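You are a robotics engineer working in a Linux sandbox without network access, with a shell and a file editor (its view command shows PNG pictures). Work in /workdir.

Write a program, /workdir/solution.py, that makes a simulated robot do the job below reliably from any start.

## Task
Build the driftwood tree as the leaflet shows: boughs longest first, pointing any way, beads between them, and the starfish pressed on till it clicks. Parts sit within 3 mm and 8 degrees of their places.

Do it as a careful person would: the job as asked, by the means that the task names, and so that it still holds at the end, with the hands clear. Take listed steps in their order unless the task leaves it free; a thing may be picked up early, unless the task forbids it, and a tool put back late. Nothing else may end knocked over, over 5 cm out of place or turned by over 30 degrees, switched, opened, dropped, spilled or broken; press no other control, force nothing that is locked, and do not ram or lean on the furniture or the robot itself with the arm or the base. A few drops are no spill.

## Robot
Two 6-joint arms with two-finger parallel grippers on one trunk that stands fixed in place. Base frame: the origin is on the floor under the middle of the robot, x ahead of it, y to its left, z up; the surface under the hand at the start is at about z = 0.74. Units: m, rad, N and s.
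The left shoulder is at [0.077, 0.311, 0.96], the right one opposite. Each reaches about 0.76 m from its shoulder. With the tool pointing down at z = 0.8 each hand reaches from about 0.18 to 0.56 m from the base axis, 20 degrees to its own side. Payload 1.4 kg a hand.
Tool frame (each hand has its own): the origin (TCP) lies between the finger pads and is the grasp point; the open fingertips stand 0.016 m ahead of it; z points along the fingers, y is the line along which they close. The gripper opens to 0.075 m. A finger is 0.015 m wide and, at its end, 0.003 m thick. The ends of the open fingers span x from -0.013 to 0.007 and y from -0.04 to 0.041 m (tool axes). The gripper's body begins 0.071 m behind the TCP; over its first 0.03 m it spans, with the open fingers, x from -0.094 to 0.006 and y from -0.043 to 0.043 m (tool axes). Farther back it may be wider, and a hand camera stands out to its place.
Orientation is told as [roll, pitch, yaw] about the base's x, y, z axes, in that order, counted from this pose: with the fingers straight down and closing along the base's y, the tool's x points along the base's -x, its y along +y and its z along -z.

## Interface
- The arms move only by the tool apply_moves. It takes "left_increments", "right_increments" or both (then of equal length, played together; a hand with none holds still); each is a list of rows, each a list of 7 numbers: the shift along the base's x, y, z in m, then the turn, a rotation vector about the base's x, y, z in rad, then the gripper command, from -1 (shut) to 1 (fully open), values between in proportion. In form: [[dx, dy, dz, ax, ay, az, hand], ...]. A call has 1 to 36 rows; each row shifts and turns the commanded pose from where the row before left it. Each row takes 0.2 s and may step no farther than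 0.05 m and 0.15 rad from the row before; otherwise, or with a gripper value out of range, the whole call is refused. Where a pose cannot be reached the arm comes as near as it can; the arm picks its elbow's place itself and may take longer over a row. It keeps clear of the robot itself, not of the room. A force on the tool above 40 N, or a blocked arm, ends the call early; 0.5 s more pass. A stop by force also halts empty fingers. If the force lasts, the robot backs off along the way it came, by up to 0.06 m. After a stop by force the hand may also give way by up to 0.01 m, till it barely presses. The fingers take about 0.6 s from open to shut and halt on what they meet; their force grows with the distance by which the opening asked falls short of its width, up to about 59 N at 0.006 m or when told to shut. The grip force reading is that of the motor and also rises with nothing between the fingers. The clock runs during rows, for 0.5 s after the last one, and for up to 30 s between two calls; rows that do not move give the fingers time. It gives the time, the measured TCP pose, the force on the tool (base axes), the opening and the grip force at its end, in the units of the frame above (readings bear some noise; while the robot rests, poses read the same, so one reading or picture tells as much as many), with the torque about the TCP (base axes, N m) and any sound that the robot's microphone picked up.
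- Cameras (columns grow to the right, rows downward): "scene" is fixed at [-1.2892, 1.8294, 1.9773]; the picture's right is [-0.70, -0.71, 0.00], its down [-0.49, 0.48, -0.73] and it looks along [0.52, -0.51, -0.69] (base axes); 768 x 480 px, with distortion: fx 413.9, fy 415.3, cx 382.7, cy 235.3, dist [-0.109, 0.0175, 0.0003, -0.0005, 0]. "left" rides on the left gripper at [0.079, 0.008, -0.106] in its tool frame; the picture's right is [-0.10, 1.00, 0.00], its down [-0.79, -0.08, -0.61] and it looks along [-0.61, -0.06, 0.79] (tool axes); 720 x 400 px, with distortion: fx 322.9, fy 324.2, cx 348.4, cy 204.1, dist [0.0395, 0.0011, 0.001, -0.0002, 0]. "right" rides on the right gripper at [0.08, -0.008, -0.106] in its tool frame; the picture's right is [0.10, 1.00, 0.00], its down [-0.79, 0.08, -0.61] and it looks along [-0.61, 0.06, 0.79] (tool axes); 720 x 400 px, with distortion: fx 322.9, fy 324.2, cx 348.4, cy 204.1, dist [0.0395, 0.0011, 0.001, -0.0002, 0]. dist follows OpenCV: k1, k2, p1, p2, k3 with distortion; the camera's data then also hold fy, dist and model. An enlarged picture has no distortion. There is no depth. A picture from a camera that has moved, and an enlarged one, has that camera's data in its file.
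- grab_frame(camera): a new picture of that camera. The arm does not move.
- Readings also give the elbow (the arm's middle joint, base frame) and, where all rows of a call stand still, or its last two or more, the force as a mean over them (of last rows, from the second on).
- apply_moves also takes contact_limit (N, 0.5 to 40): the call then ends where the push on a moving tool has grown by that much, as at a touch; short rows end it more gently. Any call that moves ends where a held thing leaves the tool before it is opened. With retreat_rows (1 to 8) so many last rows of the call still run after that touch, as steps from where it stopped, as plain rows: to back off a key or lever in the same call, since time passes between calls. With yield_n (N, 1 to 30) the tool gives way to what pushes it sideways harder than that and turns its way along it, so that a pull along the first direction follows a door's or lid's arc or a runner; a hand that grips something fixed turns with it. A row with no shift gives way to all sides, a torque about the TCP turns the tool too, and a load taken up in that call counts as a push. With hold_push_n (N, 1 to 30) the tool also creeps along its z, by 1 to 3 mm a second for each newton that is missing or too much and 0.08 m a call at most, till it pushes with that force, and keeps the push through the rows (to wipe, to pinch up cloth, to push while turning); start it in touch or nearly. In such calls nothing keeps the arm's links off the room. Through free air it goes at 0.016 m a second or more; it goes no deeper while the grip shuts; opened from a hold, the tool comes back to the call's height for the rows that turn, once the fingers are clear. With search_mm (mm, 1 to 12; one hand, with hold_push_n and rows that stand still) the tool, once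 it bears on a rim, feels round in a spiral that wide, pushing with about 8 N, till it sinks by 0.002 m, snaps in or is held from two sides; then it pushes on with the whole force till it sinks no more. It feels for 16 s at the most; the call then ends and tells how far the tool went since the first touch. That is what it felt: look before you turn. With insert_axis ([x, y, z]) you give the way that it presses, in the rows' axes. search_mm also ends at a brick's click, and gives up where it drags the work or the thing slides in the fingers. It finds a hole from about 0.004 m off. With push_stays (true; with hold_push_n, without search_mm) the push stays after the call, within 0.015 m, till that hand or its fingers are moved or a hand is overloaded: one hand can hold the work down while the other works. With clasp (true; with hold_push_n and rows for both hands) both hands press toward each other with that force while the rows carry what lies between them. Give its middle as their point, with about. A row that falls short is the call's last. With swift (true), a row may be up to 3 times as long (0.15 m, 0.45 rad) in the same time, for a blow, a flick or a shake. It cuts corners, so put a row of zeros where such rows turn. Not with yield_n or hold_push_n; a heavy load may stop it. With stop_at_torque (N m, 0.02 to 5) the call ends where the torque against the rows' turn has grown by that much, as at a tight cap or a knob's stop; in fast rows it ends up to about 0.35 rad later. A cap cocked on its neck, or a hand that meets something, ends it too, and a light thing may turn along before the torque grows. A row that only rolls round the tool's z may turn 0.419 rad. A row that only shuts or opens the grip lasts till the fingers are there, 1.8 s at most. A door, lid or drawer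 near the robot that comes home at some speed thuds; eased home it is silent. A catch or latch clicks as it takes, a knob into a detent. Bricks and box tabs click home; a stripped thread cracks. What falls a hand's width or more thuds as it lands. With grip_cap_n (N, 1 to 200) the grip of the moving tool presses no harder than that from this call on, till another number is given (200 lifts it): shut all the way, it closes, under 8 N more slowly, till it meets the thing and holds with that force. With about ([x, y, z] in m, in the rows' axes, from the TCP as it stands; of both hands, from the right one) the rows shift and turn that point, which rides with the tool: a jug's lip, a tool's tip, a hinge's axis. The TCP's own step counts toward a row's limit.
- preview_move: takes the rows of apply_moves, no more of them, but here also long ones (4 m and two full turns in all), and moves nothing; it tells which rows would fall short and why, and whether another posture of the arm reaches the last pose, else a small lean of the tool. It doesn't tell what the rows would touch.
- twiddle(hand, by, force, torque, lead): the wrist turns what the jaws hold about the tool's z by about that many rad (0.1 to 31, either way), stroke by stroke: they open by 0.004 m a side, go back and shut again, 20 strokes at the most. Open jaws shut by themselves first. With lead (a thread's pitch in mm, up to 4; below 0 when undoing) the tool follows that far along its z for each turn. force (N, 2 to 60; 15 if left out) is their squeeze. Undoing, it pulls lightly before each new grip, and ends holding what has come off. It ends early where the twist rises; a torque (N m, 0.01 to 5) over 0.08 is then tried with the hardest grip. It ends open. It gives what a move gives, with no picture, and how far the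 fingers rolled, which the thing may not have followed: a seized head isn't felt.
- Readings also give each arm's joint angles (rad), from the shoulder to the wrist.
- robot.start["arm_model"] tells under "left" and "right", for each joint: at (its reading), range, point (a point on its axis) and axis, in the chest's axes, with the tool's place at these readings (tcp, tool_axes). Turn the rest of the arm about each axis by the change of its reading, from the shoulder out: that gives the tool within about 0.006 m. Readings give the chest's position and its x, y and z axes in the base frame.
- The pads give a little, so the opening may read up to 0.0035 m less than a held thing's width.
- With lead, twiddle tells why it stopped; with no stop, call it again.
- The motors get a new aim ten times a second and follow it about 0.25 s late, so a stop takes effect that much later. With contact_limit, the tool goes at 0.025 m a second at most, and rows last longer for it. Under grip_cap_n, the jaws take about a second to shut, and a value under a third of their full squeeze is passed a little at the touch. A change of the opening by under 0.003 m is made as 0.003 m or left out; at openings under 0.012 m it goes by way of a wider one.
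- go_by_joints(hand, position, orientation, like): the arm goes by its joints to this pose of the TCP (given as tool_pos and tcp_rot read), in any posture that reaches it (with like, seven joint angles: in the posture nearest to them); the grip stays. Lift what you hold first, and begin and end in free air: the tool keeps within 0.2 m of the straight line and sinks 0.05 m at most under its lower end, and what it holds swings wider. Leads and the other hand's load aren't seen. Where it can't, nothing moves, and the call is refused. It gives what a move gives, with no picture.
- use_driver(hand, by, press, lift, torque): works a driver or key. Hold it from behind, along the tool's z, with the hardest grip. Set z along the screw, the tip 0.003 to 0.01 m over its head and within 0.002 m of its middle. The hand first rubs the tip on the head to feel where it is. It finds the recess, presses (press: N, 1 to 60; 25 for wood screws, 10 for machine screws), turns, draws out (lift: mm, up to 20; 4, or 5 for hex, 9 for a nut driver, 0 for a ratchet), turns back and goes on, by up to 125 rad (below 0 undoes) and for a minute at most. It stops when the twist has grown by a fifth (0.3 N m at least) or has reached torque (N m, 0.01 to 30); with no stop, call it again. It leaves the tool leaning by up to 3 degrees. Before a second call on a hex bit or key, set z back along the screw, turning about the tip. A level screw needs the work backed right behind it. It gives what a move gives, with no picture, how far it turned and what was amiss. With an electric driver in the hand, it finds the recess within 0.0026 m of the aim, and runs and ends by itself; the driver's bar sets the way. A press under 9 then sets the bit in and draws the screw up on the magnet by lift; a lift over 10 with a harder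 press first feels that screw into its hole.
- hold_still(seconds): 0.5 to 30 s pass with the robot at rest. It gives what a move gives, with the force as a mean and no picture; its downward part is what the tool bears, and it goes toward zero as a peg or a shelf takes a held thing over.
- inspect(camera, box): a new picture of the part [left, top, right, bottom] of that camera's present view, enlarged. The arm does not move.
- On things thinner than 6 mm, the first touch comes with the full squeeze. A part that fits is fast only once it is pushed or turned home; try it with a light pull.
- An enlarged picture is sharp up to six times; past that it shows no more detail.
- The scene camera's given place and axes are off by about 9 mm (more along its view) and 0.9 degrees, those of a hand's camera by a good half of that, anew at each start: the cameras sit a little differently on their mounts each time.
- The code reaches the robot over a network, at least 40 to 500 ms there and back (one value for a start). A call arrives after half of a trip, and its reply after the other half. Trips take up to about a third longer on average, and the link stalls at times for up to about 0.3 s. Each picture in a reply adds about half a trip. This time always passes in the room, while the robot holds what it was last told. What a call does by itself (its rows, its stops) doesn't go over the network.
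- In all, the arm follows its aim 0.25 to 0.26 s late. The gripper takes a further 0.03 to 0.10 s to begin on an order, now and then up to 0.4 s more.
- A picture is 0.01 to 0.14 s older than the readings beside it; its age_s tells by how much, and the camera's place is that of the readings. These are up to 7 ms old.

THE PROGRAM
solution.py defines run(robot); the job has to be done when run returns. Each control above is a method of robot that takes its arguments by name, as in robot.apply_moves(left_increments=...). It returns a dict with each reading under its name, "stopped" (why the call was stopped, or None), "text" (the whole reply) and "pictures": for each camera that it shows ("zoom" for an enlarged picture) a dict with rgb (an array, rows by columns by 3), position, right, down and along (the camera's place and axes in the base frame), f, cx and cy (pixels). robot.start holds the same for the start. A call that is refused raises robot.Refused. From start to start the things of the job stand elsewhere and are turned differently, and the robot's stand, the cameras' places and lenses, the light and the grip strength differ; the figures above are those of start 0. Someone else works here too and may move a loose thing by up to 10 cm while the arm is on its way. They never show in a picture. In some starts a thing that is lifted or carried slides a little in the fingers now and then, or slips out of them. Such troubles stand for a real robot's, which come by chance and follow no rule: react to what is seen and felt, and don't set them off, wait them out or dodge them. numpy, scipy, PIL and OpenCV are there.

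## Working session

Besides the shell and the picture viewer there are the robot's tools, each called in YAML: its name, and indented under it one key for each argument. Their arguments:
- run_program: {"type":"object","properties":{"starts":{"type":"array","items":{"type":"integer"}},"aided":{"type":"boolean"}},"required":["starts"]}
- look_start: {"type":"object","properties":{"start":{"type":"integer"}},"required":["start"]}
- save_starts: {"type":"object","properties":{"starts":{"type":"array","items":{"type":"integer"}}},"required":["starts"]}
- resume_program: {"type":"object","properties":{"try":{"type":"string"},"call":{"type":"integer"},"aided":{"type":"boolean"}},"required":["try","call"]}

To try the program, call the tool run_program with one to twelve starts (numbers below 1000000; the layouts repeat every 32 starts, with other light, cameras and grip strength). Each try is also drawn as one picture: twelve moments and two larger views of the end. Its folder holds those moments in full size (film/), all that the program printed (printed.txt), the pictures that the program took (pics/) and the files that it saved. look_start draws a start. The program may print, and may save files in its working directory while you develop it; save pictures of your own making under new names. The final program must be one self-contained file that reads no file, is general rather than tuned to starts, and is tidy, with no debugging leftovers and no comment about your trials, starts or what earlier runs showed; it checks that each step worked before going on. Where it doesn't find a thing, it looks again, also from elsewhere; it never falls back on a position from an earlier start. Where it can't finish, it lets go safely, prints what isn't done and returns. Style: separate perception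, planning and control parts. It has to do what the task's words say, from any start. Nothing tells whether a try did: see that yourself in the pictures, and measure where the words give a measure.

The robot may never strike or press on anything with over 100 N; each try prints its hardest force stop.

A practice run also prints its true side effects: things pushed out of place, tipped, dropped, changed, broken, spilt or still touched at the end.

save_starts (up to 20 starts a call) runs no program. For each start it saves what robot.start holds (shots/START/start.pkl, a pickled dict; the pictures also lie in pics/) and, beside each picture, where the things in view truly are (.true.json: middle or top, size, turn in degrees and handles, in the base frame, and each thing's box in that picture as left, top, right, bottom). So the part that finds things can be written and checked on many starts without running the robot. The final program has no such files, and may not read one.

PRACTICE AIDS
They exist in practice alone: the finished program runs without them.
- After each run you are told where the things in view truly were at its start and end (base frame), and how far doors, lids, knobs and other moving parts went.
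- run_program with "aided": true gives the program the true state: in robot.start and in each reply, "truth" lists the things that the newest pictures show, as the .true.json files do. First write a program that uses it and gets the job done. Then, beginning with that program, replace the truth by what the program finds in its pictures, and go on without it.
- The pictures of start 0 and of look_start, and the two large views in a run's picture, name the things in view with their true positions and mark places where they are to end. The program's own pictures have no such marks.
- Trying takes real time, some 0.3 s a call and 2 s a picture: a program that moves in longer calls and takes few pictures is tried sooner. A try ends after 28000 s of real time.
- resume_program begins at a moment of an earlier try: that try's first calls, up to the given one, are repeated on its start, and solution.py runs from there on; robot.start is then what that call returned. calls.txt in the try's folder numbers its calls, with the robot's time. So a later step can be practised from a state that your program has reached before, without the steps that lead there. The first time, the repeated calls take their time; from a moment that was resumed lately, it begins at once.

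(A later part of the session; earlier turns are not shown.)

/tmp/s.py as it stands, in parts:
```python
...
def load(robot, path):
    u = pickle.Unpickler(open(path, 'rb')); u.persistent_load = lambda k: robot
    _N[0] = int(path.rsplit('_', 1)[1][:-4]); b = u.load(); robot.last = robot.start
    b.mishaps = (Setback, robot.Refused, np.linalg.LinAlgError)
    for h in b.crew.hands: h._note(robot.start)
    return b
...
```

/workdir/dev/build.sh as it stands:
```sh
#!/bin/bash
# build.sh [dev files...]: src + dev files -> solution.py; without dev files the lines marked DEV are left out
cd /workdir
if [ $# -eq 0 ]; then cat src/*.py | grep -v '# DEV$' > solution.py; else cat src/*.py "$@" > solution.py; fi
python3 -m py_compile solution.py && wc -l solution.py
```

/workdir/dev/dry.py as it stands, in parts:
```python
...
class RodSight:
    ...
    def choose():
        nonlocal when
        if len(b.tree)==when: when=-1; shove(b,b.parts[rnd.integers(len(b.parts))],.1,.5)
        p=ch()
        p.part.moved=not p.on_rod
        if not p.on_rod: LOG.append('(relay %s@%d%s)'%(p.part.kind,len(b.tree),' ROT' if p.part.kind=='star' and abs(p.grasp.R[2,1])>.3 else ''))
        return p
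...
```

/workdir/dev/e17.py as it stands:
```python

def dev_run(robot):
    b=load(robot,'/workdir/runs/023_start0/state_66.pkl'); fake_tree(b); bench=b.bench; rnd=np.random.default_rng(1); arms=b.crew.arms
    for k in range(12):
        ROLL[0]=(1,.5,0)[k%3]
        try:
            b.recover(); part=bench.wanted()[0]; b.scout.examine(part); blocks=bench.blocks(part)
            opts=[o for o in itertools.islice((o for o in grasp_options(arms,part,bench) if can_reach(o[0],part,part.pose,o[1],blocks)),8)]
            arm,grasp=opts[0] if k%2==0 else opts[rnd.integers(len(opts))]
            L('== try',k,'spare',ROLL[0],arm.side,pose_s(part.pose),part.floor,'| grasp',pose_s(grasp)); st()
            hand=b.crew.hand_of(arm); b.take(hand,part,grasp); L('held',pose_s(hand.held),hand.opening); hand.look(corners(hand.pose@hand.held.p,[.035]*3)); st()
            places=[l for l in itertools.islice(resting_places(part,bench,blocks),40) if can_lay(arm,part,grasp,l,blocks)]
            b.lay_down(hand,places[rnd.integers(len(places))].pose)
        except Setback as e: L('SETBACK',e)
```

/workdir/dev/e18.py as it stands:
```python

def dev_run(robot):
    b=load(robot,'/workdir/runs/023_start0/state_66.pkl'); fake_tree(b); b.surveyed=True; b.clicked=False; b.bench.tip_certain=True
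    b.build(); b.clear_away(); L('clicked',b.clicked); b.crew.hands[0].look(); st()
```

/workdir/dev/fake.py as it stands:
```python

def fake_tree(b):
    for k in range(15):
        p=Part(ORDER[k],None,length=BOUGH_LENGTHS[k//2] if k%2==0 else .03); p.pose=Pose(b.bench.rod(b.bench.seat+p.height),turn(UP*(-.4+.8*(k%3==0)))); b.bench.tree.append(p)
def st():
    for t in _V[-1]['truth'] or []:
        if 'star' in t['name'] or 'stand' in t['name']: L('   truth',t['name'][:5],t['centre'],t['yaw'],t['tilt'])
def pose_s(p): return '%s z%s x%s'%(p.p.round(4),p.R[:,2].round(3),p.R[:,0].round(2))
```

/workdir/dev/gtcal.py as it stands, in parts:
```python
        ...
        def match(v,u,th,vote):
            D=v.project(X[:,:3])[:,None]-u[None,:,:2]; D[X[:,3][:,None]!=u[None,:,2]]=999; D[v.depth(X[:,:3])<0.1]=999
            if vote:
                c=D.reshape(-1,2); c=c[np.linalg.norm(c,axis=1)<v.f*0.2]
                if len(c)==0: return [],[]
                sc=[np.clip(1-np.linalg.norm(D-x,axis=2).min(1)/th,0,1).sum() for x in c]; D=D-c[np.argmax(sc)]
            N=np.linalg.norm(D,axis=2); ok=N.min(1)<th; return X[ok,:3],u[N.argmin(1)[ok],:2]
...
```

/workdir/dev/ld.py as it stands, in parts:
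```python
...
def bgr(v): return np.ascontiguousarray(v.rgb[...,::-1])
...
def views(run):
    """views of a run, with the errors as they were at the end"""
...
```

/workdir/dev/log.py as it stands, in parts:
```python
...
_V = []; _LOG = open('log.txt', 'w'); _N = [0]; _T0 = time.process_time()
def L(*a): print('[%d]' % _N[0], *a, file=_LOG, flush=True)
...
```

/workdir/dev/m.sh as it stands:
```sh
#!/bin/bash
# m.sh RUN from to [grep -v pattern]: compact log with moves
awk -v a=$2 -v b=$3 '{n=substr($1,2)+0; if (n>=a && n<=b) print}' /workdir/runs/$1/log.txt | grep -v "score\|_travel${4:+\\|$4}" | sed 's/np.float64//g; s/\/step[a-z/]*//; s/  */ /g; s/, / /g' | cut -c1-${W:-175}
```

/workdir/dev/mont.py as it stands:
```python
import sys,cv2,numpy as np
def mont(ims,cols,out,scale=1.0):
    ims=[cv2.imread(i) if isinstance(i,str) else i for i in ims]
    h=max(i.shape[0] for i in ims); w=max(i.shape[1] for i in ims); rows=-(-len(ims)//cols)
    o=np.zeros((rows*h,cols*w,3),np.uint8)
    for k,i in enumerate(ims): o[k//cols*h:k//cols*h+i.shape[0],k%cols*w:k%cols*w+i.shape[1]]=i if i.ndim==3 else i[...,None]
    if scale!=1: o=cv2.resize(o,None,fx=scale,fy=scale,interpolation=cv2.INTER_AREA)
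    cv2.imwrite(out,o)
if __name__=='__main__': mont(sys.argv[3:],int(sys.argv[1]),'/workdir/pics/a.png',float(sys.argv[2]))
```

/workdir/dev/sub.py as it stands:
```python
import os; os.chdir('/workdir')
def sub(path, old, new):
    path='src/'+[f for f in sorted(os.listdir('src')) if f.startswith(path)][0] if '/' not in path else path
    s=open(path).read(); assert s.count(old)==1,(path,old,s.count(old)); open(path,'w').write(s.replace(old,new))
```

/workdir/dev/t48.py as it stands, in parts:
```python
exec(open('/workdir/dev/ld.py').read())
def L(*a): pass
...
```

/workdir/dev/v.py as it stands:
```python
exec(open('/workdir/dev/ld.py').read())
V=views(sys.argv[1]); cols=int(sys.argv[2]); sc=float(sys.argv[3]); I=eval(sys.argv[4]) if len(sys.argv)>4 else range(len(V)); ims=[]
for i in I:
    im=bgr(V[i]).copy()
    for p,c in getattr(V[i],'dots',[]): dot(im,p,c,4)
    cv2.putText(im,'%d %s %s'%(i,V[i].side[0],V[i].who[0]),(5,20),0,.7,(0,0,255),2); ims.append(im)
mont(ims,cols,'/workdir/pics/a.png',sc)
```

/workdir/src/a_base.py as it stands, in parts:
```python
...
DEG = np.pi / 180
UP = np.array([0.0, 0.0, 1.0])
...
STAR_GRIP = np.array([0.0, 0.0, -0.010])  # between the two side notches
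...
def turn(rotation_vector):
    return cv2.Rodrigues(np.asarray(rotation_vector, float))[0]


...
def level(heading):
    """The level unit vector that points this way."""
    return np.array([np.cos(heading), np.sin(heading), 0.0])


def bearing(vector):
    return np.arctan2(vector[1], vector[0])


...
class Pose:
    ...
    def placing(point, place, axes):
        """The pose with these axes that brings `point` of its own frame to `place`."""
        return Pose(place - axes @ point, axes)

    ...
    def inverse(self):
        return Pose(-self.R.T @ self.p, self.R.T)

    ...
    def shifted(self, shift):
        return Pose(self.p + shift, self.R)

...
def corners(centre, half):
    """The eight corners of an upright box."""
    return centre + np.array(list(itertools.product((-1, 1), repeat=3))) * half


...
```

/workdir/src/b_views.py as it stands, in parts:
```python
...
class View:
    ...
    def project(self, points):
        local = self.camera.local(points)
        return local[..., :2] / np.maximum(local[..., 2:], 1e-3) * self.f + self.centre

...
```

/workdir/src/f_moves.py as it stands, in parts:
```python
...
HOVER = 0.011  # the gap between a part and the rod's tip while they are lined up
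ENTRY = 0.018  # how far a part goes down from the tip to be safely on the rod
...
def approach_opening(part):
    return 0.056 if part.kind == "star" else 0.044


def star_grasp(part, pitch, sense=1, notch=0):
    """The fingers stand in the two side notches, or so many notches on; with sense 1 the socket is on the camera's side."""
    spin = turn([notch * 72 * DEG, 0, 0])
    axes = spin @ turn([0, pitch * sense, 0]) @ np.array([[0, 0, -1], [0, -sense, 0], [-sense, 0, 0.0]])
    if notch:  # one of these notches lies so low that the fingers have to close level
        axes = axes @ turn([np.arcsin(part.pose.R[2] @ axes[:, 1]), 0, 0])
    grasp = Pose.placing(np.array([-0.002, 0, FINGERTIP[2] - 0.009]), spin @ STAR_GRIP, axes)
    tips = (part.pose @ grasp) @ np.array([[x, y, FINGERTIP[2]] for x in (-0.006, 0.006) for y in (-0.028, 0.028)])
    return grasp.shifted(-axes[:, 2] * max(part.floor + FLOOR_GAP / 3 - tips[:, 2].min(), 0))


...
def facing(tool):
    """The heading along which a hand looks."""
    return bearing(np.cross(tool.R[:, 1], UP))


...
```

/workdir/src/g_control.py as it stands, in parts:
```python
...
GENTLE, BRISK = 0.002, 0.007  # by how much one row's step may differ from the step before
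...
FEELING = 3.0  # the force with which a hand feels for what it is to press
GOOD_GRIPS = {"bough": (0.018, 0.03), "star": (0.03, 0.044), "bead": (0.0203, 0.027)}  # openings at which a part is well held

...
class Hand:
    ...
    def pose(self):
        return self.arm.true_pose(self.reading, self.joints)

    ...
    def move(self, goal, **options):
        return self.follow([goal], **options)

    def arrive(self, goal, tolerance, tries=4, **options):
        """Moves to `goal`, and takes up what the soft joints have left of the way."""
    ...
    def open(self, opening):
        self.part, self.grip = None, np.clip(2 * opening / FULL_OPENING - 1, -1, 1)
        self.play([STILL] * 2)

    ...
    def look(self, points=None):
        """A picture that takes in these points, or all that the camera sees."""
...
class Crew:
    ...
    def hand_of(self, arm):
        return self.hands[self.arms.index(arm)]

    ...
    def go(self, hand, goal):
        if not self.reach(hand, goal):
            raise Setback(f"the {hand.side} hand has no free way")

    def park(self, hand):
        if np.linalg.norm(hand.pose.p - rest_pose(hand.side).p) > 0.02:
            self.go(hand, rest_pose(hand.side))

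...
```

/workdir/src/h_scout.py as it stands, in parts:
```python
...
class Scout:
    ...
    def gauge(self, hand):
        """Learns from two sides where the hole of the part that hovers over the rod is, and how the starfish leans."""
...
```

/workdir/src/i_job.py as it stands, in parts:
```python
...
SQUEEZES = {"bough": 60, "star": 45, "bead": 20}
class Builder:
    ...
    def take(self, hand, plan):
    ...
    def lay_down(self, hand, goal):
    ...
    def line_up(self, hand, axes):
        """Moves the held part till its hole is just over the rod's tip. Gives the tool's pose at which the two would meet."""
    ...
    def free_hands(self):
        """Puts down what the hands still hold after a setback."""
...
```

```bash
cd /workdir && cat > dev/t50.py <<'E'
import re,sys,glob
for run in sorted(sum((glob.glob('/workdir/runs/%s_start*'%r) for r in sys.argv[1:]),[])):
    lines=open(run+'/log.txt').read().split('\n'); kind=None; hold=None
    for l in lines:
        m=re.match(r'\[(\d+)\] plan (\d+) (\w+).*(left|right) (True|False) \[(.*)\]',l)
        if m: kind=m[3]; side=m[4][0]; onrod=m[5]; g=m[6].split()
        m=re.match(r'\[(\d+)\]  mv (\w) \d+ (\S+) .* w ([\d.]+) ([\d.-]+)',l)
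        if m and kind=='star' and m[2]==side:
            if m[3].startswith('close_on'): hold=[]; c0=m[1]
            if hold is not None:
                if m[3].startswith('open'): print(run[-11:],c0,side,onrod[0],g[0],g[2],' '.join(hold)[:150]); hold=None
                else:
                    w='%.1f'%(float(m[4])*1e3)
                    if not hold or hold[-1]!=w: hold.append(w)
        if 'slipped' in l:
            if hold is not None: hold.append('SLIP')
            else: print(run[-11:],l)
E
python3 dev/t50.py 030 031 032 033 034 035 036 037
```

```text
/030_start0 538 l F 0.0095 -0.008 41.4
/030_start0 560 l T 0.008 -0.012 40.7 40.5 39.6
/030_start2 536 r F 0.0072 -0.0154 38.6 38.2
/030_start2 558 r T 0.0112 -0.012 38.2 37.8 35.9 35.5 21.1 19.9 18.7 SLIP
033_start38 558 l T 0.0156 -0.012 36.2
033_start43 206 l F 0.0148 -0.0111 38.0 37.5 36.5
033_start48 [506] SETBACK the bough has slipped out of the left hand
033_start48 585 l T 0.0154 -0.012 36.0 35.6
033_start48 632 l T 0.0154 -0.012 35.6 35.3
033_start48 678 l T 0.0151 -0.012 36.4 36.0 35.6
033_start48 725 l T 0.0155 -0.012 36.0 35.6
033_start51 332 l F 0.0133 -0.0101 40.3 36.1
033_start51 573 l T 0.0102 -0.0135 38.9 37.8
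/033_start9 505 l T 0.0126 -0.012 37.9 36.7
036_start33 509 r F 0.0105 -0.0169 37.8
036_start33 540 r T 0.0089 -0.012 40.9 40.7 37.4 37.2 37.0 36.3
036_start36 542 l F 0.0149 -0.0164 37.1
036_start36 566 l T 0.0097 -0.012 39.8 39.4 38.2
036_start38 588 l T 0.0155 -0.012 36.2
036_start40 512 r T 0.0121 -0.012 38.7 38.6 37.2
036_start43 195 l F 0.0149 -0.0111 38.5 38.2 38.0 37.0
036_start43 557 l T 0.0082 -0.012 40.0 5.0 SLIP
036_start48 570 l T 0.0163 -0.012 36.4 36.0
036_start67 519 r T 0.0179 -0.012 27.1
036_start67 539 r T 0.0123 -0.012 36.7 36.5
036_start74 560 r T 0.0116 -0.012 38.6 38.4 37.2
037_start37 531 r T 0.012 -0.012 37.6 35.3
037_start37 588 r T 0.0123 -0.012 38.0 36.3 36.0
037_start37 646 r F 0.0105 -0.0151 37.3
037_start37 668 r T 0.0123 -0.012 37.0 35.6
037_start37 725 r T 0.0101 -0.012 37.6 35.6 35.3
037_start37 783 r T 0.0123 -0.012 38.0 36.3 36.0 35.6
037_start39 537 r T 0.0106 -0.0135 38.2 0.0 SLIP
037_start39 557 r T 0.0113 -0.012 35.9
037_start44 562 l F 0.0103 -0.0135 39.2 39.1 38.9 38.8
037_start44 585 l T 0.0135 -0.012 37.8 35.6 35.4
037_start45 566 l T 0.0101 -0.012 40.5 40.4 0.0 SLIP
037_start45 600 r F 0.0103 0.01 0.0
037_start46 502 r T 0.011 -0.012 36.0 35.9
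037_start46 553 r T 0.0153 -0.012 35.2 35.0 34.8
037_start67 547 r T 0.0185 -0.012 25.6
037_start67 568 r T 0.0142 -0.012 35.3 35.1 34.9
037_start67 629 r T 0.008 -0.012 35.5 35.3 34.9 SLIP
037_start67 685 l T 0.02 -0.0092 0.0
037_start74 520 r T 0.0118 -0.012 37.7 35.0 34.8
```

```bash
cd /workdir && W=150 dev/m.sh 037_start37 520 590 | head -64; grep -A1 "^\[53[0-9]\]\|^\[54[0-9]\]" runs/037_start37/log.txt | grep score | head -20
```

```text
[521] pic 137 r look_at/look_down_on/_place_star
[521] plan 15 star 0.030 [ 0.4342 -0.0795 0.7483] right True [ 0.012 0. -0.012]
[522] mv r 2 open/take/carry_out d [0. 0. 0.] p [0.4041 -0.1171 0.8162] F [0.0 1.2 -0.5] w 0.0558 0.1
[524] pic 138 r look_at/look_down_on/take
[524] refit 0.67 miss 0.3
[526] pic 139 r take/carry_out
[526] refit 0.63 miss 2.5
[527] mv r 12 arrive/take d [ 14.1 -1.4 -37.9] p [0.4237 -0.0863 0.7859] F [-0.5 -0.6 0.1] w 0.0558 0.0
[528] mv r 9 arrive/take d [ -1. 0.8 -23.2] p [0.4232 -0.0856 0.7646] F [0.0 -0.6 1.4] w 0.0558 0.0
[529] mv r 4 arrive/take d [-0.5 0.1 -1.9] p [0.4231 -0.0853 0.7645] F [0.0 0.3 1.5] w 0.0558 0.0
[530] mv r 4 arrive/take d [-0.4 -0.2 -1.8] p [0.4232 -0.0853 0.7643] F [0.2 -0.3 4.4] w 0.0558 0.1
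[531] mv r 2 close_on/take/carry_out d [0. 0. 0.] p [0.4226 -0.0851 0.7632] F [2.7 0.8 2.3] w 0.0376 44.5
[532] mv r 14 take/carry_out d [-0.2 -0.3 59.7] p [0.4205 -0.0863 0.8131] F [0.9 -0.1 -0.7] w 0.0353 44.1
[535] mv r 8 arrive/thread d [ -0.5 1.2 -18.6] p [0.5058 0.0405 1.0272] F [-0.4 0.4 0.6] w 0.0353 44.5
[537] pic 140 l _gauge/gauge/line_up
[539] pic 141 l _gauge/gauge/line_up
[539] gauge left hd -89 tip off [-1.6 -0.9 -2.2] way [ 0.8 1.7 19.1] m 0.2 -3.8
[541] pic 142 l _gauge/gauge/line_up
[543] pic 143 l _gauge/gauge/line_up
[543] gauge left hd -79 tip off [0.5 0.6 1.1] way [ 0.8 1.5 18.7] m 0.2 -3.4
[545] pic 144 l _gauge/gauge/line_up
[547] pic 145 l _gauge/gauge/line_up
[547] gauge left hd -68 tip off [-0.1 0.4 0.9] way [ 0.9 1.2 18.4] m 0.4 -3.2
[547] SETBACK the star's hole and the rod are not to be seen together
[550] mv r 12 arrive/lay_down d [ -0.7 -1.4 -45.4] p [0.4214 -0.0864 0.7774] F [-0.3 0.2 1.3] w 0.0353 43.7
[551] mv r 8 lay_down/free_hands d [ 1.3 0.8 -16.3] p [0.4218 -0.0853 0.7725] F [2.3 1.2 -0.7] w 0.0353 43.7 stopped in row 6 (right hand): the force 
[552] mv r 2 open/lay_down/free_hands d [0. 0. 0.] p [0.4222 -0.0856 0.7719] F [1.2 0.3 -0.4] w 0.0561 0.0
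[553] mv r 14 lay_down/free_hands d [-15.1 -2.2 59.4] p [0.4069 -0.0904 0.8284] F [2.0 0.3 -0.5] w 0.0561 0.1
[555] pic 146 l look_at/locate_rod
[558] pic 147 r look_at/locate_rod
[561] pic 148 l look_at/_rod_tip_marks/locate_rod
[563] pic 149 l look_at/_rod_tip_marks/locate_rod
[565] pic 150 l look_at/_rod_tip_marks/locate_rod
[567] pic 151 r look_at/_rod_tip_marks/locate_rod
[569] pic 152 r look_at/_rod_tip_marks/locate_rod
[572] pic 153 r look_at/_rod_tip_marks/locate_rod
[572] rod [0.5117 0.0452 0.985 ] [(1.3) (1.6) (0.4) (1.9) (1.0) (0.4)]
[574] pic 154 r look_at/look_down_on/_place_star
[576] pic 155 r look_at/look_down_on/_place_star
[578] pic 156 r look_at/look_down_on/_place_star
[578] plan 15 star 0.030 [ 0.4315 -0.0787 0.7484] right True [ 0.0123 0. -0.012 ]
[579] mv r 2 open/take/carry_out d [0. 0. 0.] p [0.4059 -0.117 0.8141] F [-0.2 -0.3 0.3] w 0.0561 0.0
[581] pic 157 r look_at/look_down_on/take
[581] refit 0.66 miss 0.9
[583] pic 158 r take/carry_out
[583] refit 0.64 miss 2.1
[584] mv r 11 arrive/take d [ 14.4 -0.3 -37.3] p [0.4203 -0.0846 0.7859] F [-1.5 -0.5 -0.2] w 0.0561 0.1
[585] mv r 9 arrive/take d [ -0.7 0.3 -23.1] p [0.42 -0.0843 0.7644] F [-2.7 -0.2 1.4] w 0.0561 0.0
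[586] mv r 4 arrive/take d [-0.4 -0. -1.6] p [0.4207 -0.0845 0.765] F [2.6 0.6 2.2] w 0.0561 0.0
[587] mv r 4 arrive/take d [-1.1 0.2 -2.2] p [0.4205 -0.0845 0.7648] F [0.5 0.1 2.1] w 0.0561 0.1
[588] mv r 2 close_on/take/carry_out d [0. 0. 0.] p [0.4195 -0.0844 0.7632] F [0.3 0.0 1.1] w 0.038 44.3
[589] mv r 14 take/carry_out d [-0.2 -0.3 59.7] p [0.4177 -0.0853 0.8131] F [-0.4 0.4 0.1] w 0.0363 35.1
[537]     score 0.24 / 0.30
[539]     score 0.37 / 0.30
[539]     score 0.39 / 0.11
[541]     score 0.17 / 0.30
[543]     score 0.39 / 0.30
[543]     score 0.36 / 0.11
[545]     score 0.16 / 0.30
[547]     score 0.37 / 0.30
[547]     score 0.44 / 0.11
```

```bash
cd /workdir && python3 dev/v.py 037_start37 3 0.8 "[139,140,141,142,144,145]" && sed -n '/^def find_rod_tip/,/^def agreed/p' src/b_views.py
```

```text
(no output)
```

View /workdir/pics/a.png

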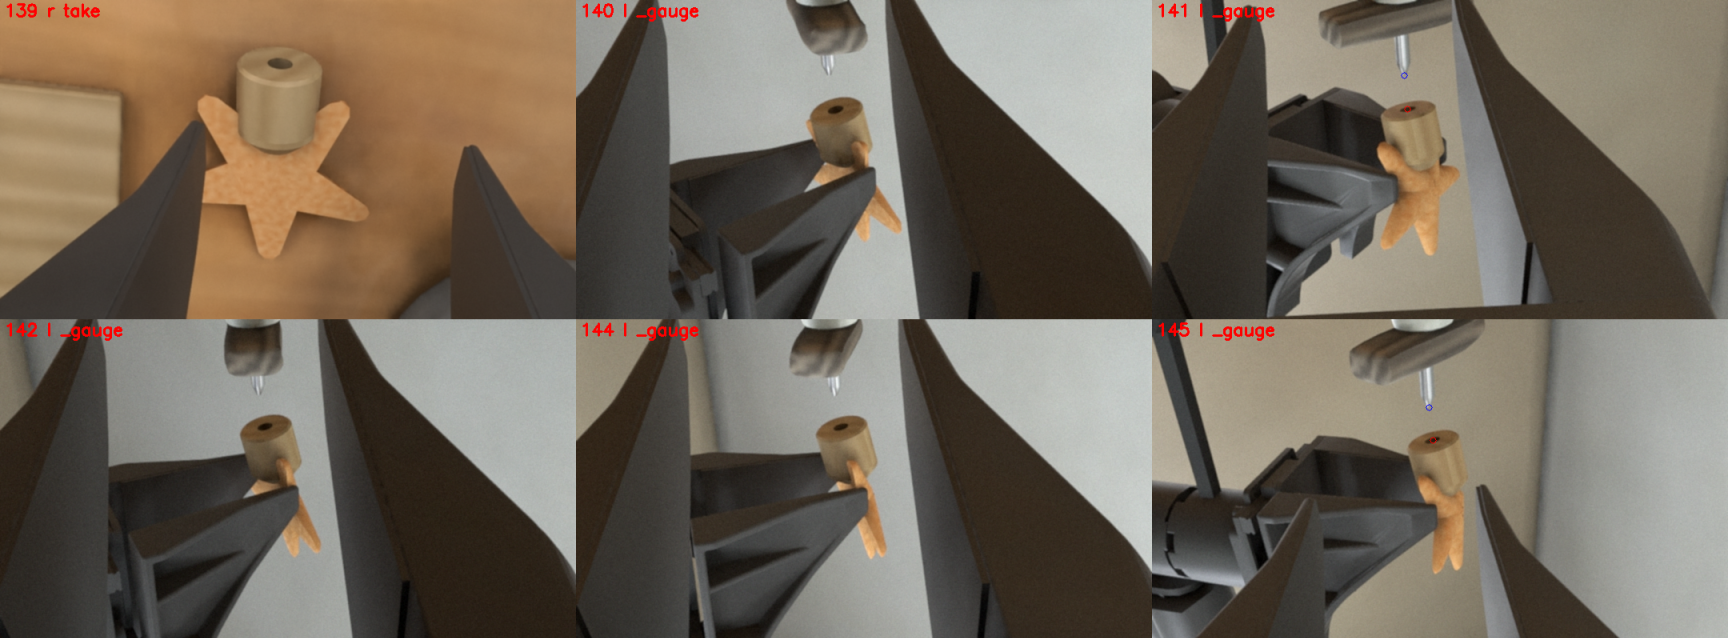

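```bash
cd /workdir && python3 - <<'E'
import json,glob
for s in (0,3,5):
    f=glob.glob(f'shots/{s}/pics/*scene*.true.json')[0]; d=json.load(open(f))
    d=d if isinstance(d,list) else list(d.values())[0]
    for t in d:
        if 'star' in t['name']: print(t)
E
grep -n "def find_rod_tip" -A32 src/b_vheld.py | cut -c1-190; grep -n "def solve_offset" -A14 src/*.py | cut -c16-190
```

```text
23:def find_rod_tip(view, guess, reach, shaft):
24-    """The pixel of the rod's tip near `guess`, by the outline of its cone and of so much of its shaft; or None."""
25-    sheet = facing_sheet(view, guess, (reach + shaft + ROD_CONE, reach + 0.005), 0.0002)
26-    squash = np.sqrt(1 - unit(guess - view.camera.p)[2] ** 2)
27-    along, across = np.gradient(blurred(sheet.tones, 0.9), axis=(0, 1))
28-    count = round((shaft + ROD_CONE) * squash / sheet.step)
29-    down, right = np.mgrid[-count:count + 1, -25:26] * sheet.step
30-    down /= squash
31-    width = np.interp(down, [0, ROD_CONE], [ROD_FLAT, ROD_RADIUS])
32-    sides = []
33-    for sense in (1, -1):
34-        parts = []
35-        for low, high, slope in ((0.0, ROD_CONE, (ROD_RADIUS - ROD_FLAT) / ROD_CONE), (ROD_CONE, np.inf, 0.0)):
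36-            change = across - sense * slope * along
37-            strength = np.hypot(change.mean(2), 1.5 * (change[..., 0] - change[..., 2]))
38-            strength /= strength + 0.04
39-            on, beside = (mean_over(strength, (down >= low) & (down < high) & (abs(sense * right - width - gap) < 0.00015)) for gap in (0, 0.0012))
40-            parts.append(on - beside)
41-        beyond = mean_over(strength, (down < 0.001) & (down > -0.003) & (abs(sense * right - ROD_RADIUS) < 0.00015))
42-        sides.append((parts[0] + parts[1]) / 2 - 0.3 * beyond)
43-    return best_pixel(view, sheet, 0.6 * np.minimum(*sides) + 0.2 * sum(sides), reach, 0.3)
44-
45-
46-def find_slanted_hole(view, guess, reach):
47-    """The pixel of a hole near `guess` that is seen at a low angle: a dark oval in an even face; or None."""
48-    sheet = facing_sheet(view, guess, (reach + 0.005, reach + 0.007), 0.0002)
49-    tones = np.dstack([sheet.tones.max(2), np.ptp(sheet.tones, axis=2)])  # brightness and colourfulness
50-    down, right = np.mgrid[-20:21, -30:31] * sheet.step
51-    steepness = abs(unit(view.camera.p - guess)[2])
52-    response = np.zeros(sheet.seen.shape)
53-    for squash, slant in itertools.product(np.maximum(steepness + np.array([-0.08, 0.0, 0.1]), 0.08), (-0.1, 0.0, 0.1)):
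54-        high = down - slant * right
55-        core, inner, near, far = (np.hypot(right / (HOLE_RADIUS + gap), high / max(HOLE_RADIUS * squash + gap, 1e-4)) < 1 for gap in (-0.001, -0.0002, 0.0002, 0.0009))
63:def solve_offset(measures):
64-    """The offset that fits these measures, each a direction and the distance along it; None if they are too few or disagree."""
65-    directions, distances = np.array([each[0] for each in measures]).reshape(-1, 3), np.array([each[1] for each in measures])
66-    if np.linalg.eigvalsh(directions.T @ directions)[0] < 0.14:
67-        return None
68-    offset = np.linalg.lstsq(directions, distances, rcond=None)[0]
69-    return offset if np.linalg.norm(directions @ offset - distances) < 0.0015 else NoneTraceback (most recent call last):
  File "<stdin>", line 5, in <module>
TypeError: 'float' object is not iterable
```

```bash
cd /workdir && cat > dev/t51.py <<'E'
exec(open('/workdir/dev/ld.py').read())
ims=[]
for run,I in (('037_start37',(140,142,141)),('037_start74',None),('037_start46',None)):
    V=views(run)
    if I is None:
        g=[v for v in V if v.who[0]=='_gauge' and v.opening>0][-6:]; I=[v.n for v in g[:3]]
    for i in I:
        v=V[i]; T=[t for t in v.truth if 'star' in t['name']][0]; c=v.project(np.array(T['centre'])); im=bgr(v); r=v.f*.05/np.linalg.norm(np.array(T['centre'])-v.camera.p)
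        M=np.array([[-200/r,0,200+c[0]*200/r],[0,-200/r,200+c[1]*200/r]]); o=cv2.warpAffine(im,M,(400,400),flags=cv2.INTER_CUBIC); o=(255*(o/255.)**.6).astype(np.uint8)
        cv2.putText(o,'%s %d tilt %d'%(run[-2:],i,T['tilt']),(5,20),0,.6,(0,0,255),2); ims.append(o)
mont(ims,3,'/workdir/pics/a.png',1)
E
python3 dev/t51.py
```

```text
(no output)
```

View /workdir/pics/a.png

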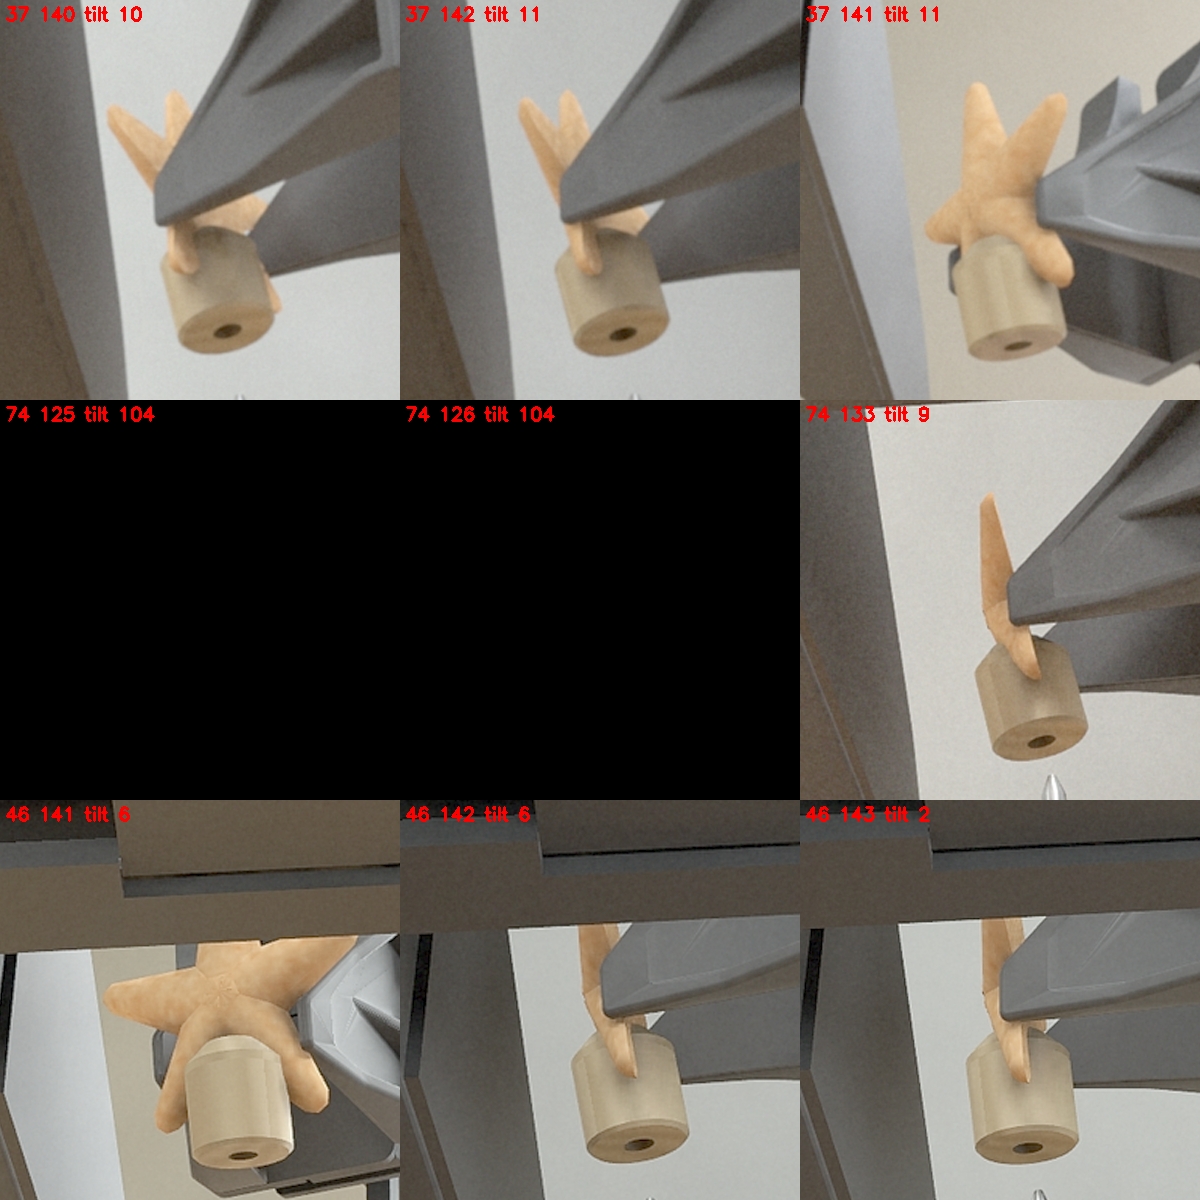

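```bash
cd /workdir && python3 - <<'E'
import json,glob
for s in (0,3):
    f=glob.glob(f'shots/{s}/pics/*scene*.true.json')[0]; d=json.load(open(f))
    for k,v in d.items():
        if isinstance(v,list):
            for t in v:
                if isinstance(t,dict) and 'star' in t.get('name',''): print(t)
E
grep -n "def dev_run" -A3 dev/e17.py dev/e18.py | cut -c1-200; sed -n '/^class Pose/,/^class Arm/p' src/a_base.py | grep -n "def " 
```

```text
{'name': 'starfish topper', 'centre': [0.43, -0.014, 0.756], 'size': [0.065, 0.024, 0.071], 'yaw': -100.0, 'tilt': 105, 'foot_top_z': [0.73, 0.781]}
{'name': 'starfish topper', 'centre': [0.357, 0.01, 0.748], 'size': [0.065, 0.024, 0.071], 'yaw': -165.0, 'tilt': 104, 'foot_top_z': [0.723, 0.773], 'box': [203, 121, 217, 133]}
dev/e17.py:2:def dev_run(robot):
dev/e17.py-3-    b=load(robot,'/workdir/runs/023_start0/state_66.pkl'); fake_tree(b); bench=b.bench; rnd=np.random.default_rng(1); arms=b.crew.arms
dev/e17.py-4-    for k in range(12):
dev/e17.py-5-        ROLL[0]=(1,.5,0)[k%3]
--
dev/e18.py:2:def dev_run(robot):
dev/e18.py-3-    b=load(robot,'/workdir/runs/023_start0/state_66.pkl'); fake_tree(b); b.surveyed=True; b.clicked=False; b.bench.tip_certain=True
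dev/e18.py-4-    b.build(); b.clear_away(); L('clicked',b.clicked); b.crew.hands[0].look(); st()
6:    def placing(point, place, axes):
10:    def __matmul__(self, other):
15:    def inverse(self):
18:    def local(self, points):
21:    def shifted(self, shift):
24:    def is_near(self, other, distance, angle):
27:    def way_to(self, goal, step, angle):
34:def corners(centre, half):
39:def block(start, end, radius, bottom, top):
44:def shrunk(blocks, by):
52:def row_of_balls(start, end, radius, spacing):
57:def read_pose(reply, side):
62:def picture_pose(picture):
```

```bash
cd /workdir; cat dev/e17.py | cut -c1-250; grep -n "STAR_GRIP" src/*.py | cut -c1-170; grep -h "lower \[" runs/03[3-7]_start*/log.txt | sed 's/.*\[//; s/\]//' | awk '{print int($3+0.5)}' | sort -n | uniq -c | tr '\n' ';' | tr -s ' '
```

```text
def dev_run(robot):
    b=load(robot,'/workdir/runs/023_start0/state_66.pkl'); fake_tree(b); bench=b.bench; rnd=np.random.default_rng(1); arms=b.crew.arms
    for k in range(12):
        ROLL[0]=(1,.5,0)[k%3]
        try:
            b.recover(); part=bench.wanted()[0]; b.scout.examine(part); blocks=bench.blocks(part)
            opts=[o for o in itertools.islice((o for o in grasp_options(arms,part,bench) if can_reach(o[0],part,part.pose,o[1],blocks)),8)]
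            arm,grasp=opts[0] if k%2==0 else opts[rnd.integers(len(opts))]
            L('== try',k,'spare',ROLL[0],arm.side,pose_s(part.pose),part.floor,'| grasp',pose_s(grasp)); st()
            hand=b.crew.hand_of(arm); b.take(hand,part,grasp); L('held',pose_s(hand.held),hand.opening); hand.look(corners(hand.pose@hand.held.p,[.035]*3)); st()
            places=[l for l in itertools.islice(resting_places(part,bench,blocks),40) if can_lay(arm,part,grasp,l,blocks)]
            b.lay_down(hand,places[rnd.integers(len(places))].pose)
        except Setback as e: L('SETBACK',e)
src/a_base.py:52:STAR_GRIP = np.array([0.0, 0.0, -0.010])  # between the two side notches
src/d_bench.py:66:        self.pose = self.pose.shifted(view.on_plane(view.project(seen @ STAR_GRIP), self.pose @ STAR_GRIP) - self.pose @ STAR_GRIP)
src/f_moves.py:34:    grasp = Pose.placing(np.array([-0.002, 0, FINGERTIP[2] - 0.009]), spin @ STAR_GRIP, axes)
 1 -5; 7 -2; 35 -1; 391 0; 256 1; 164 2; 122 3; 68 4; 21 5; 11 6; 5 7; 3 9; 2 10; 1 11; 5 12; 2 13; 1 14; 1 21;
```

```bash
cd /workdir && cp -r src /workdir/dev/src_037 && python3 - <<'E'
exec(open('/workdir/dev/sub.py').read())
sub('a_','STAR_GRIP = np.array([0.0, 0.0, -0.010])  # between the two side notches','STAR_GRIP = np.array([0.0, 0.0, -0.026])  # between the ends of the two lower arms\nSTAR_WAIST = np.array([0.0, 0.0, -0.010])  # between the two side notches')
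sub('f_','''    """The fingers stand in the two side notches, or so many notches on; with sense 1 the socket is on the camera's side."""''','''    """The fingers close on the ends of the lower arms, or stand in two notches so many on from the side ones.
    With sense 1 the socket is on the camera's side."""''')
sub('f_','spin @ STAR_GRIP, axes)','spin @ (STAR_WAIST if notch else STAR_GRIP), axes)')
sub('f_','return 0.056 if','return 0.062 if')
sub('g_','"star": (0.03, 0.044)','"star": (0.03, 0.052)')
E
cat > dev/e19.py <<'E'

def true_star():
    return next((t for t in _V[-1]['truth'] or [] if 'star' in t['name']),None)
def dev_run(robot):
    b=load(robot,'/workdir/runs/023_start0/state_66.pkl'); fake_tree(b); bench=b.bench; rnd=np.random.default_rng(1); arms=b.crew.arms; b.surveyed=True; bench.tip_certain=True
    for p in bench.parts: p.failures=[]; p.votes=collections.Counter([p.kind])
    n=0
    while n<10:
        try:
            b.free_hands(); plan=b.choose(); hand=b.crew.hand_of(plan.arm); n+=1; SQUEEZES['star']=(20,45,10)[n%3]
            b.take(hand,plan); w=hand.opening
            if not plan.on_rod: L('== relay',w); b.lay_down(hand,plan.goal); continue
            meeting=Pose.placing(hand.mouth,bench.tip,(plan.goal@hand.held.inverse()).R); b.crew.go(hand,meeting.shifted(UP*3*HOVER)); hand.arrive(meeting.shifted(UP*1.5*HOVER),np.array([.002,.002,.004]),2)
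            g=hand.pose@hand.held; m0=hand.pose@hand.mouth; b.scout.gauge(hand); t=true_star(); p=hand.pose@hand.held
            L('== F',SQUEEZES['star'],hand.side[0],'w',w,hand.opening,'grasp',plan.grasp.p,'guess lean',(g.R[:2,2]/DEG).round(1),'seen',(p.R[:2,2]/DEG).round(1),'true',t['tilt'],'yaw %.0f'%(bearing(g.R[:,0])/DEG),t['yaw'],'mouth err',((hand.pose@hand.mouth-m0)*1e3).round(1))
            b.crew.park(hand.other); b.lay_down(hand,hand.part.pose)
        except Setback as e: L('SETBACK',e); n+=.5
E
dev/build.sh dev/fake.py dev/e19.py dev/log.py; ls runs/023_start0/calls.txt; sed -n 66,67p runs/023_start0/calls.txt | cut -c1-100
```

```text
2248 solution.py
runs/023_start0/calls.txt
66 148.3 s apply_moves
```

resume_program:
  try: "023_start0"
  call: 66
  aided: true

```text
start 0: the program ran to its end; ended at 983 s after 276 calls; force stops 0; side effects: none; picture: runs/038_start0/film.png
truly, at the start (base frame, m): driftwood bough middle [0.532, -0.185, 0.755], turned 5.0 degrees; teal glass bead middle [0.513, 0.291, 0.754], turned -92.0 degrees; driftwood bough middle [0.524, 0.464, 0.755], turned -4.0 degrees; teal glass bead middle [0.454, -0.132, 0.754], turned -87.0 degrees; driftwood bough middle [0.547, 0.348, 0.755], turned -1.0 degrees; teal glass bead middle [0.432, 0.41, 0.754], turned -92.0 degrees; driftwood bough middle [0.562, -0.068, 0.755], turned 5.0 degrees; green glass bead middle [0.441, -0.075, 0.754], turned -87.0 degrees; driftwood bough middle [0.574, -0.125, 0.755], turned 1.0 degrees; green glass bead middle [0.426, 0.352, 0.754], turned -92.0 degrees; driftwood bough middle [0.577, 0.404, 0.755], turned -1.0 degrees; white glass bead middle [0.487, 0.408, 0.754], turned -92.0 degrees; driftwood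 bough middle [0.585, -0.009, 0.755], turned 5.0 degrees; white glass bead middle [0.459, 0.289, 0.754], turned -12.0 degrees; driftwood bough middle [0.59, 0.288, 0.755], turned -4.0 degrees; starfish topper middle [0.43, -0.014, 0.756], turned -100.0 degrees
truly, at the end (base frame, m): driftwood bough middle [0.532, -0.185, 0.755], turned 5.0 degrees; driftwood bough middle [0.524, 0.464, 0.755], turned -4.0 degrees; teal glass bead middle [0.454, -0.132, 0.754], turned -87.0 degrees; driftwood bough middle [0.547, 0.348, 0.755], turned -1.0 degrees; teal glass bead middle [0.432, 0.41, 0.754], turned -92.0 degrees; driftwood bough middle [0.562, -0.068, 0.755], turned 5.0 degrees; green glass bead middle [0.441, -0.075, 0.754], turned -87.0 degrees; driftwood bough middle [0.574, -0.125, 0.755], turned 1.0 degrees; green glass bead middle [0.426, 0.352, 0.754], turned -92.0 degrees; driftwood bough middle [0.577, 0.404, 0.755], turned -1.0 degrees; white glass bead middle [0.487, 0.408, 0.754], turned -92.0 degrees; driftwood bough middle [0.585, -0.009, 0.755], turned 5.0 degrees; driftwood bough middle [0.59, 0.288, 0.755], turned -4.0 degrees; starfish topper middle [0.332, 0.021, 0.748], turned 135.0 degrees; stone tree stand middle [0.508, 0.145, 0.862], turned -90.0 degrees; right driftwood board middle [0.528, -0.099, 0.744], turned -87.0 degrees
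```

```bash
cd /workdir && grep "==\|SETBACK\|Trace\|Error" runs/038_start0/log.txt | sed 's/  */ /g' | cut -c1-200
```

```text
[83] == relay 0.0419
[112] == F 10 l w 0.0426 0.0423 grasp [ 0.007 0. -0.028] guess lean [-0.1 -0.2] seen [-3.7 3. ] true 4 yaw 161 74.0 mouth err [-2.4 0.5 -1.7]
[141] == F 20 l w 0.0421 0.0421 grasp [ 0.007 0. -0.028] guess lean [-0.1 -0.2] seen [-2.2 0.1] true 5 yaw 160 73.0 mouth err [-2.5 0.4 -2.1]
[171] == F 45 l w 0.0419 0.0419 grasp [ 0.007 0. -0.028] guess lean [-0.4 0.2] seen [12.8 -3.5] true 16 yaw 161 76.0 mouth err [-4.7 1.3 -1.2]
[201] == F 10 l w 0.0423 0.0421 grasp [ 0.007 0. -0.028] guess lean [-0.1 0. ] seen [-0.1 4.1] true 5 yaw 161 75.0 mouth err [-3.6 0.5 -2.4]
[230] == F 20 l w 0.0421 0.0421 grasp [ 0.007 0. -0.028] guess lean [-0.2 -0. ] seen [-1.9 0.4] true 4 yaw 161 75.0 mouth err [-2.7 1.1 -1.7]
[259] == F 45 l w 0.0412 0.0412 grasp [ 0.007 0. -0.028] guess lean [-0.3 -0.3] seen [-1. 1.1] true 4 yaw 160 79.0 mouth err [-2.9 1. -1.8]
[288] == F 10 l w 0.0419 0.0419 grasp [ 0.007 0. -0.028] guess lean [-0.2 0.2] seen [-5.4 8.7] true 5 yaw 161 78.0 mouth err [-2.3 0.8 -2.5]
[319] == F 20 l w 0.0421 0.0421 grasp [ 0.007 0. -0.028] guess lean [-0.3 -0.1] seen [-2.2 -0.1] true 3 yaw 161 75.0 mouth err [-2.8 1. -2.1]
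[342] SETBACK the star has slipped out of the left hand
```

```bash
cd /workdir && cat > dev/t51.py <<'E'
exec(open('/workdir/dev/ld.py').read())
ims=[]; V=views(sys.argv[1]); G=[v for v in V if v.who[0]=='_gauge' and any('star' in t['name'] and t['centre'][2]>.9 for t in v.truth)]
for k in eval(sys.argv[2]):
    v=G[k]; T=[t for t in v.truth if 'star' in t['name']][0]; c=v.project(np.array(T['centre'])); im=bgr(v); r=v.f*.05/np.linalg.norm(np.array(T['centre'])-v.camera.p)
    M=np.array([[-170/r,0,170+c[0]*170/r],[0,-170/r,170+c[1]*170/r]]); o=cv2.warpAffine(im,M,(340,340),flags=cv2.INTER_CUBIC); o=(255*(o/255.)**.6).astype(np.uint8)
    cv2.putText(o,'%d [%d] tilt %d'%(k,v.call,T['tilt']),(5,20),0,.6,(0,0,255),2); ims.append(o)
mont(ims,4,'/workdir/pics/a.png',1)
E
python3 dev/t51.py 038_start0 "[2,3,4,5,12,13,14,15]"; W=150 dev/m.sh 038_start0 332 342
```

```text
[332] pic 63 l look_at/look_down_on/_place_star
[333] mv l 2 open/take/dev_run/run d [0. 0. 0.] p [0.277 0.011 0.8439] F [-0.9 -0.3 -0.4] w 0.0621 0.0
[335] pic 64 l look_at/look_down_on/take
[335] refit 0.67 miss 3.3
[337] pic 65 l take/dev_run/run
[337] refit 0.66 miss 3.0
[338] mv l 11 arrive/take d [ 10.5 8.9 -38.4] p [0.3275 -0.0106 0.7851] F [1.9 -1.0 -0.2] w 0.0621 0.0
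[339] mv l 9 arrive/take d [ 0. 0.6 -23.7] p [0.3273 -0.0102 0.7621] F [-0.2 0.7 1.6] w 0.0621 0.1
[340] mv l 2 close_on/take/dev_run/run d [0. 0. 0.] p [0.3277 -0.0103 0.7614] F [-0.5 0.5 1.4] w 0.0414 40.8
[341] mv l 14 take/dev_run d [ 0.1 0.6 60.3] p [0.3256 -0.0074 0.8113] F [-0.2 0.2 -1.4] w 0.0207 0.1 stopped in row 11 (left hand): the held thing le
[342] SETBACK the star has slipped out of the left hand
[342] cpu 34.163320498
```

View /workdir/pics/a.png

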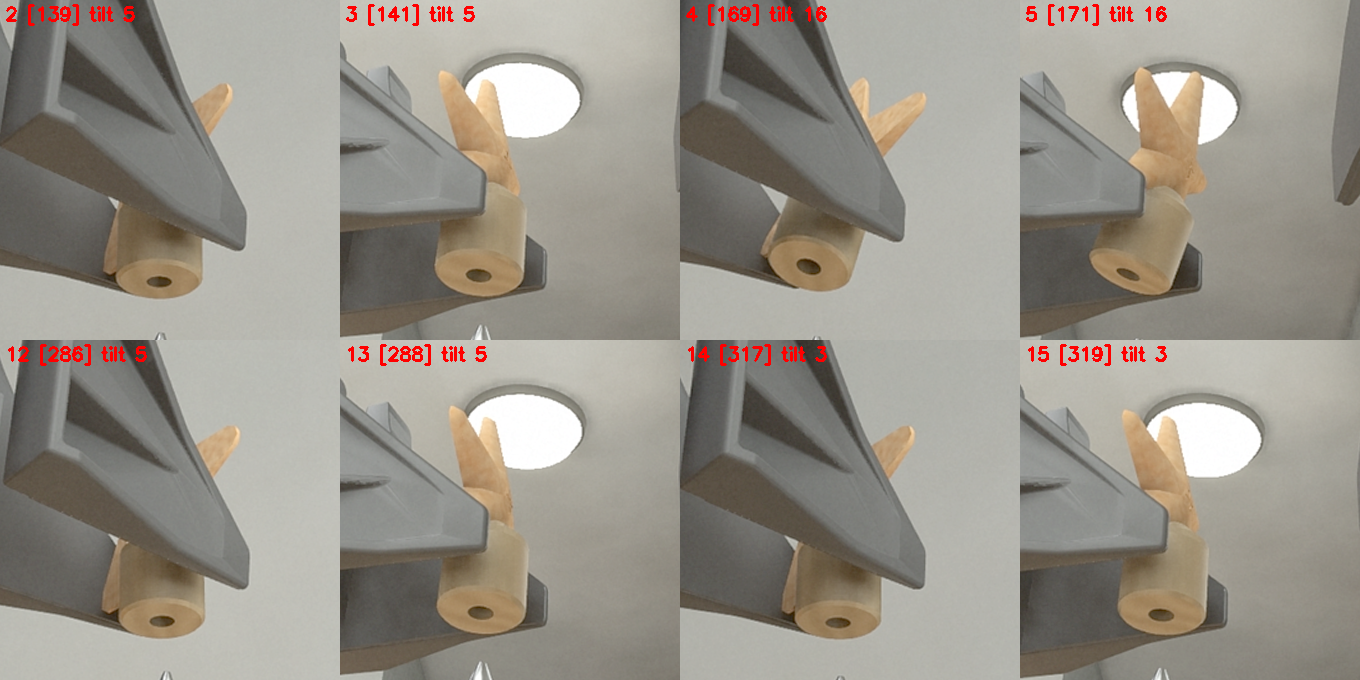

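```bash
cd /workdir && cat > dev/e20.py <<'E'

def true_star():
    return next((t for t in _V[-1]['truth'] or [] if 'star' in t['name']),None)
def righted(arm,axes,*a): return axes
def held_star_axes(m,g): return g.R
def dev_run(robot):
    b=load(robot,'/workdir/runs/023_start0/state_66.pkl'); fake_tree(b); bench=b.bench; rnd=np.random.default_rng(1); arms=b.crew.arms; b.surveyed=True; bench.tip_certain=True
    for p in bench.parts: p.failures=[]; p.votes=collections.Counter([p.kind])
    n=0; LE=[(0,0),(0,-8),(0,8),(7,0),(-7,0),(0,-13),(11,0),(-11,0),(0,13),(0,0)]
    while n<len(LE):
        try:
            b.free_hands(); plan=b.choose(); hand=b.crew.hand_of(plan.arm); SQUEEZES['star']=10
            b.take(hand,plan); w=hand.opening
            if not plan.on_rod: L('== relay',w); b.lay_down(hand,plan.goal); continue
            le=LE[int(n)]; n+=1; R=(plan.goal@hand.held.inverse()).R; f=level(facing(Pose(UP,R))); R=turn((f*le[0]+np.cross(UP,f)*le[1])*DEG)@R
            meeting=Pose.placing(hand.mouth,bench.tip,R); b.crew.go(hand,meeting.shifted(UP*3*HOVER)); hand.arrive(meeting.shifted(UP*1.5*HOVER),np.array([.002,.002,.004]),2)
            meeting=b.line_up(hand,R); t=true_star(); o=[]
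            for d in (ENTRY,.012):
                hand.move(meeting.shifted(-UP*ENTRY) if d==ENTRY else hand.pose.shifted(-UP*d),contact_limit=6,pace=GENTLE/2); hand.other.look(corners(bench.tip,[.04]*3)); u=true_star()
                o+=['| depth %.1f'%((meeting.p-hand.pose.p)[2]*1e3),u['centre'][2],u['tilt'],u['yaw'],hand.opening]
            L('==',le,'true',t['tilt'],t['yaw'],*o)
            hand.arrive(meeting.shifted(UP*3*HOVER),.004); b.crew.park(hand.other); b.lay_down(hand,hand.part.pose)
        except Setback as e: L('SETBACK',e); n+=.34
E
dev/build.sh dev/fake.py dev/e20.py dev/log.py
```

```text
2254 solution.py
```

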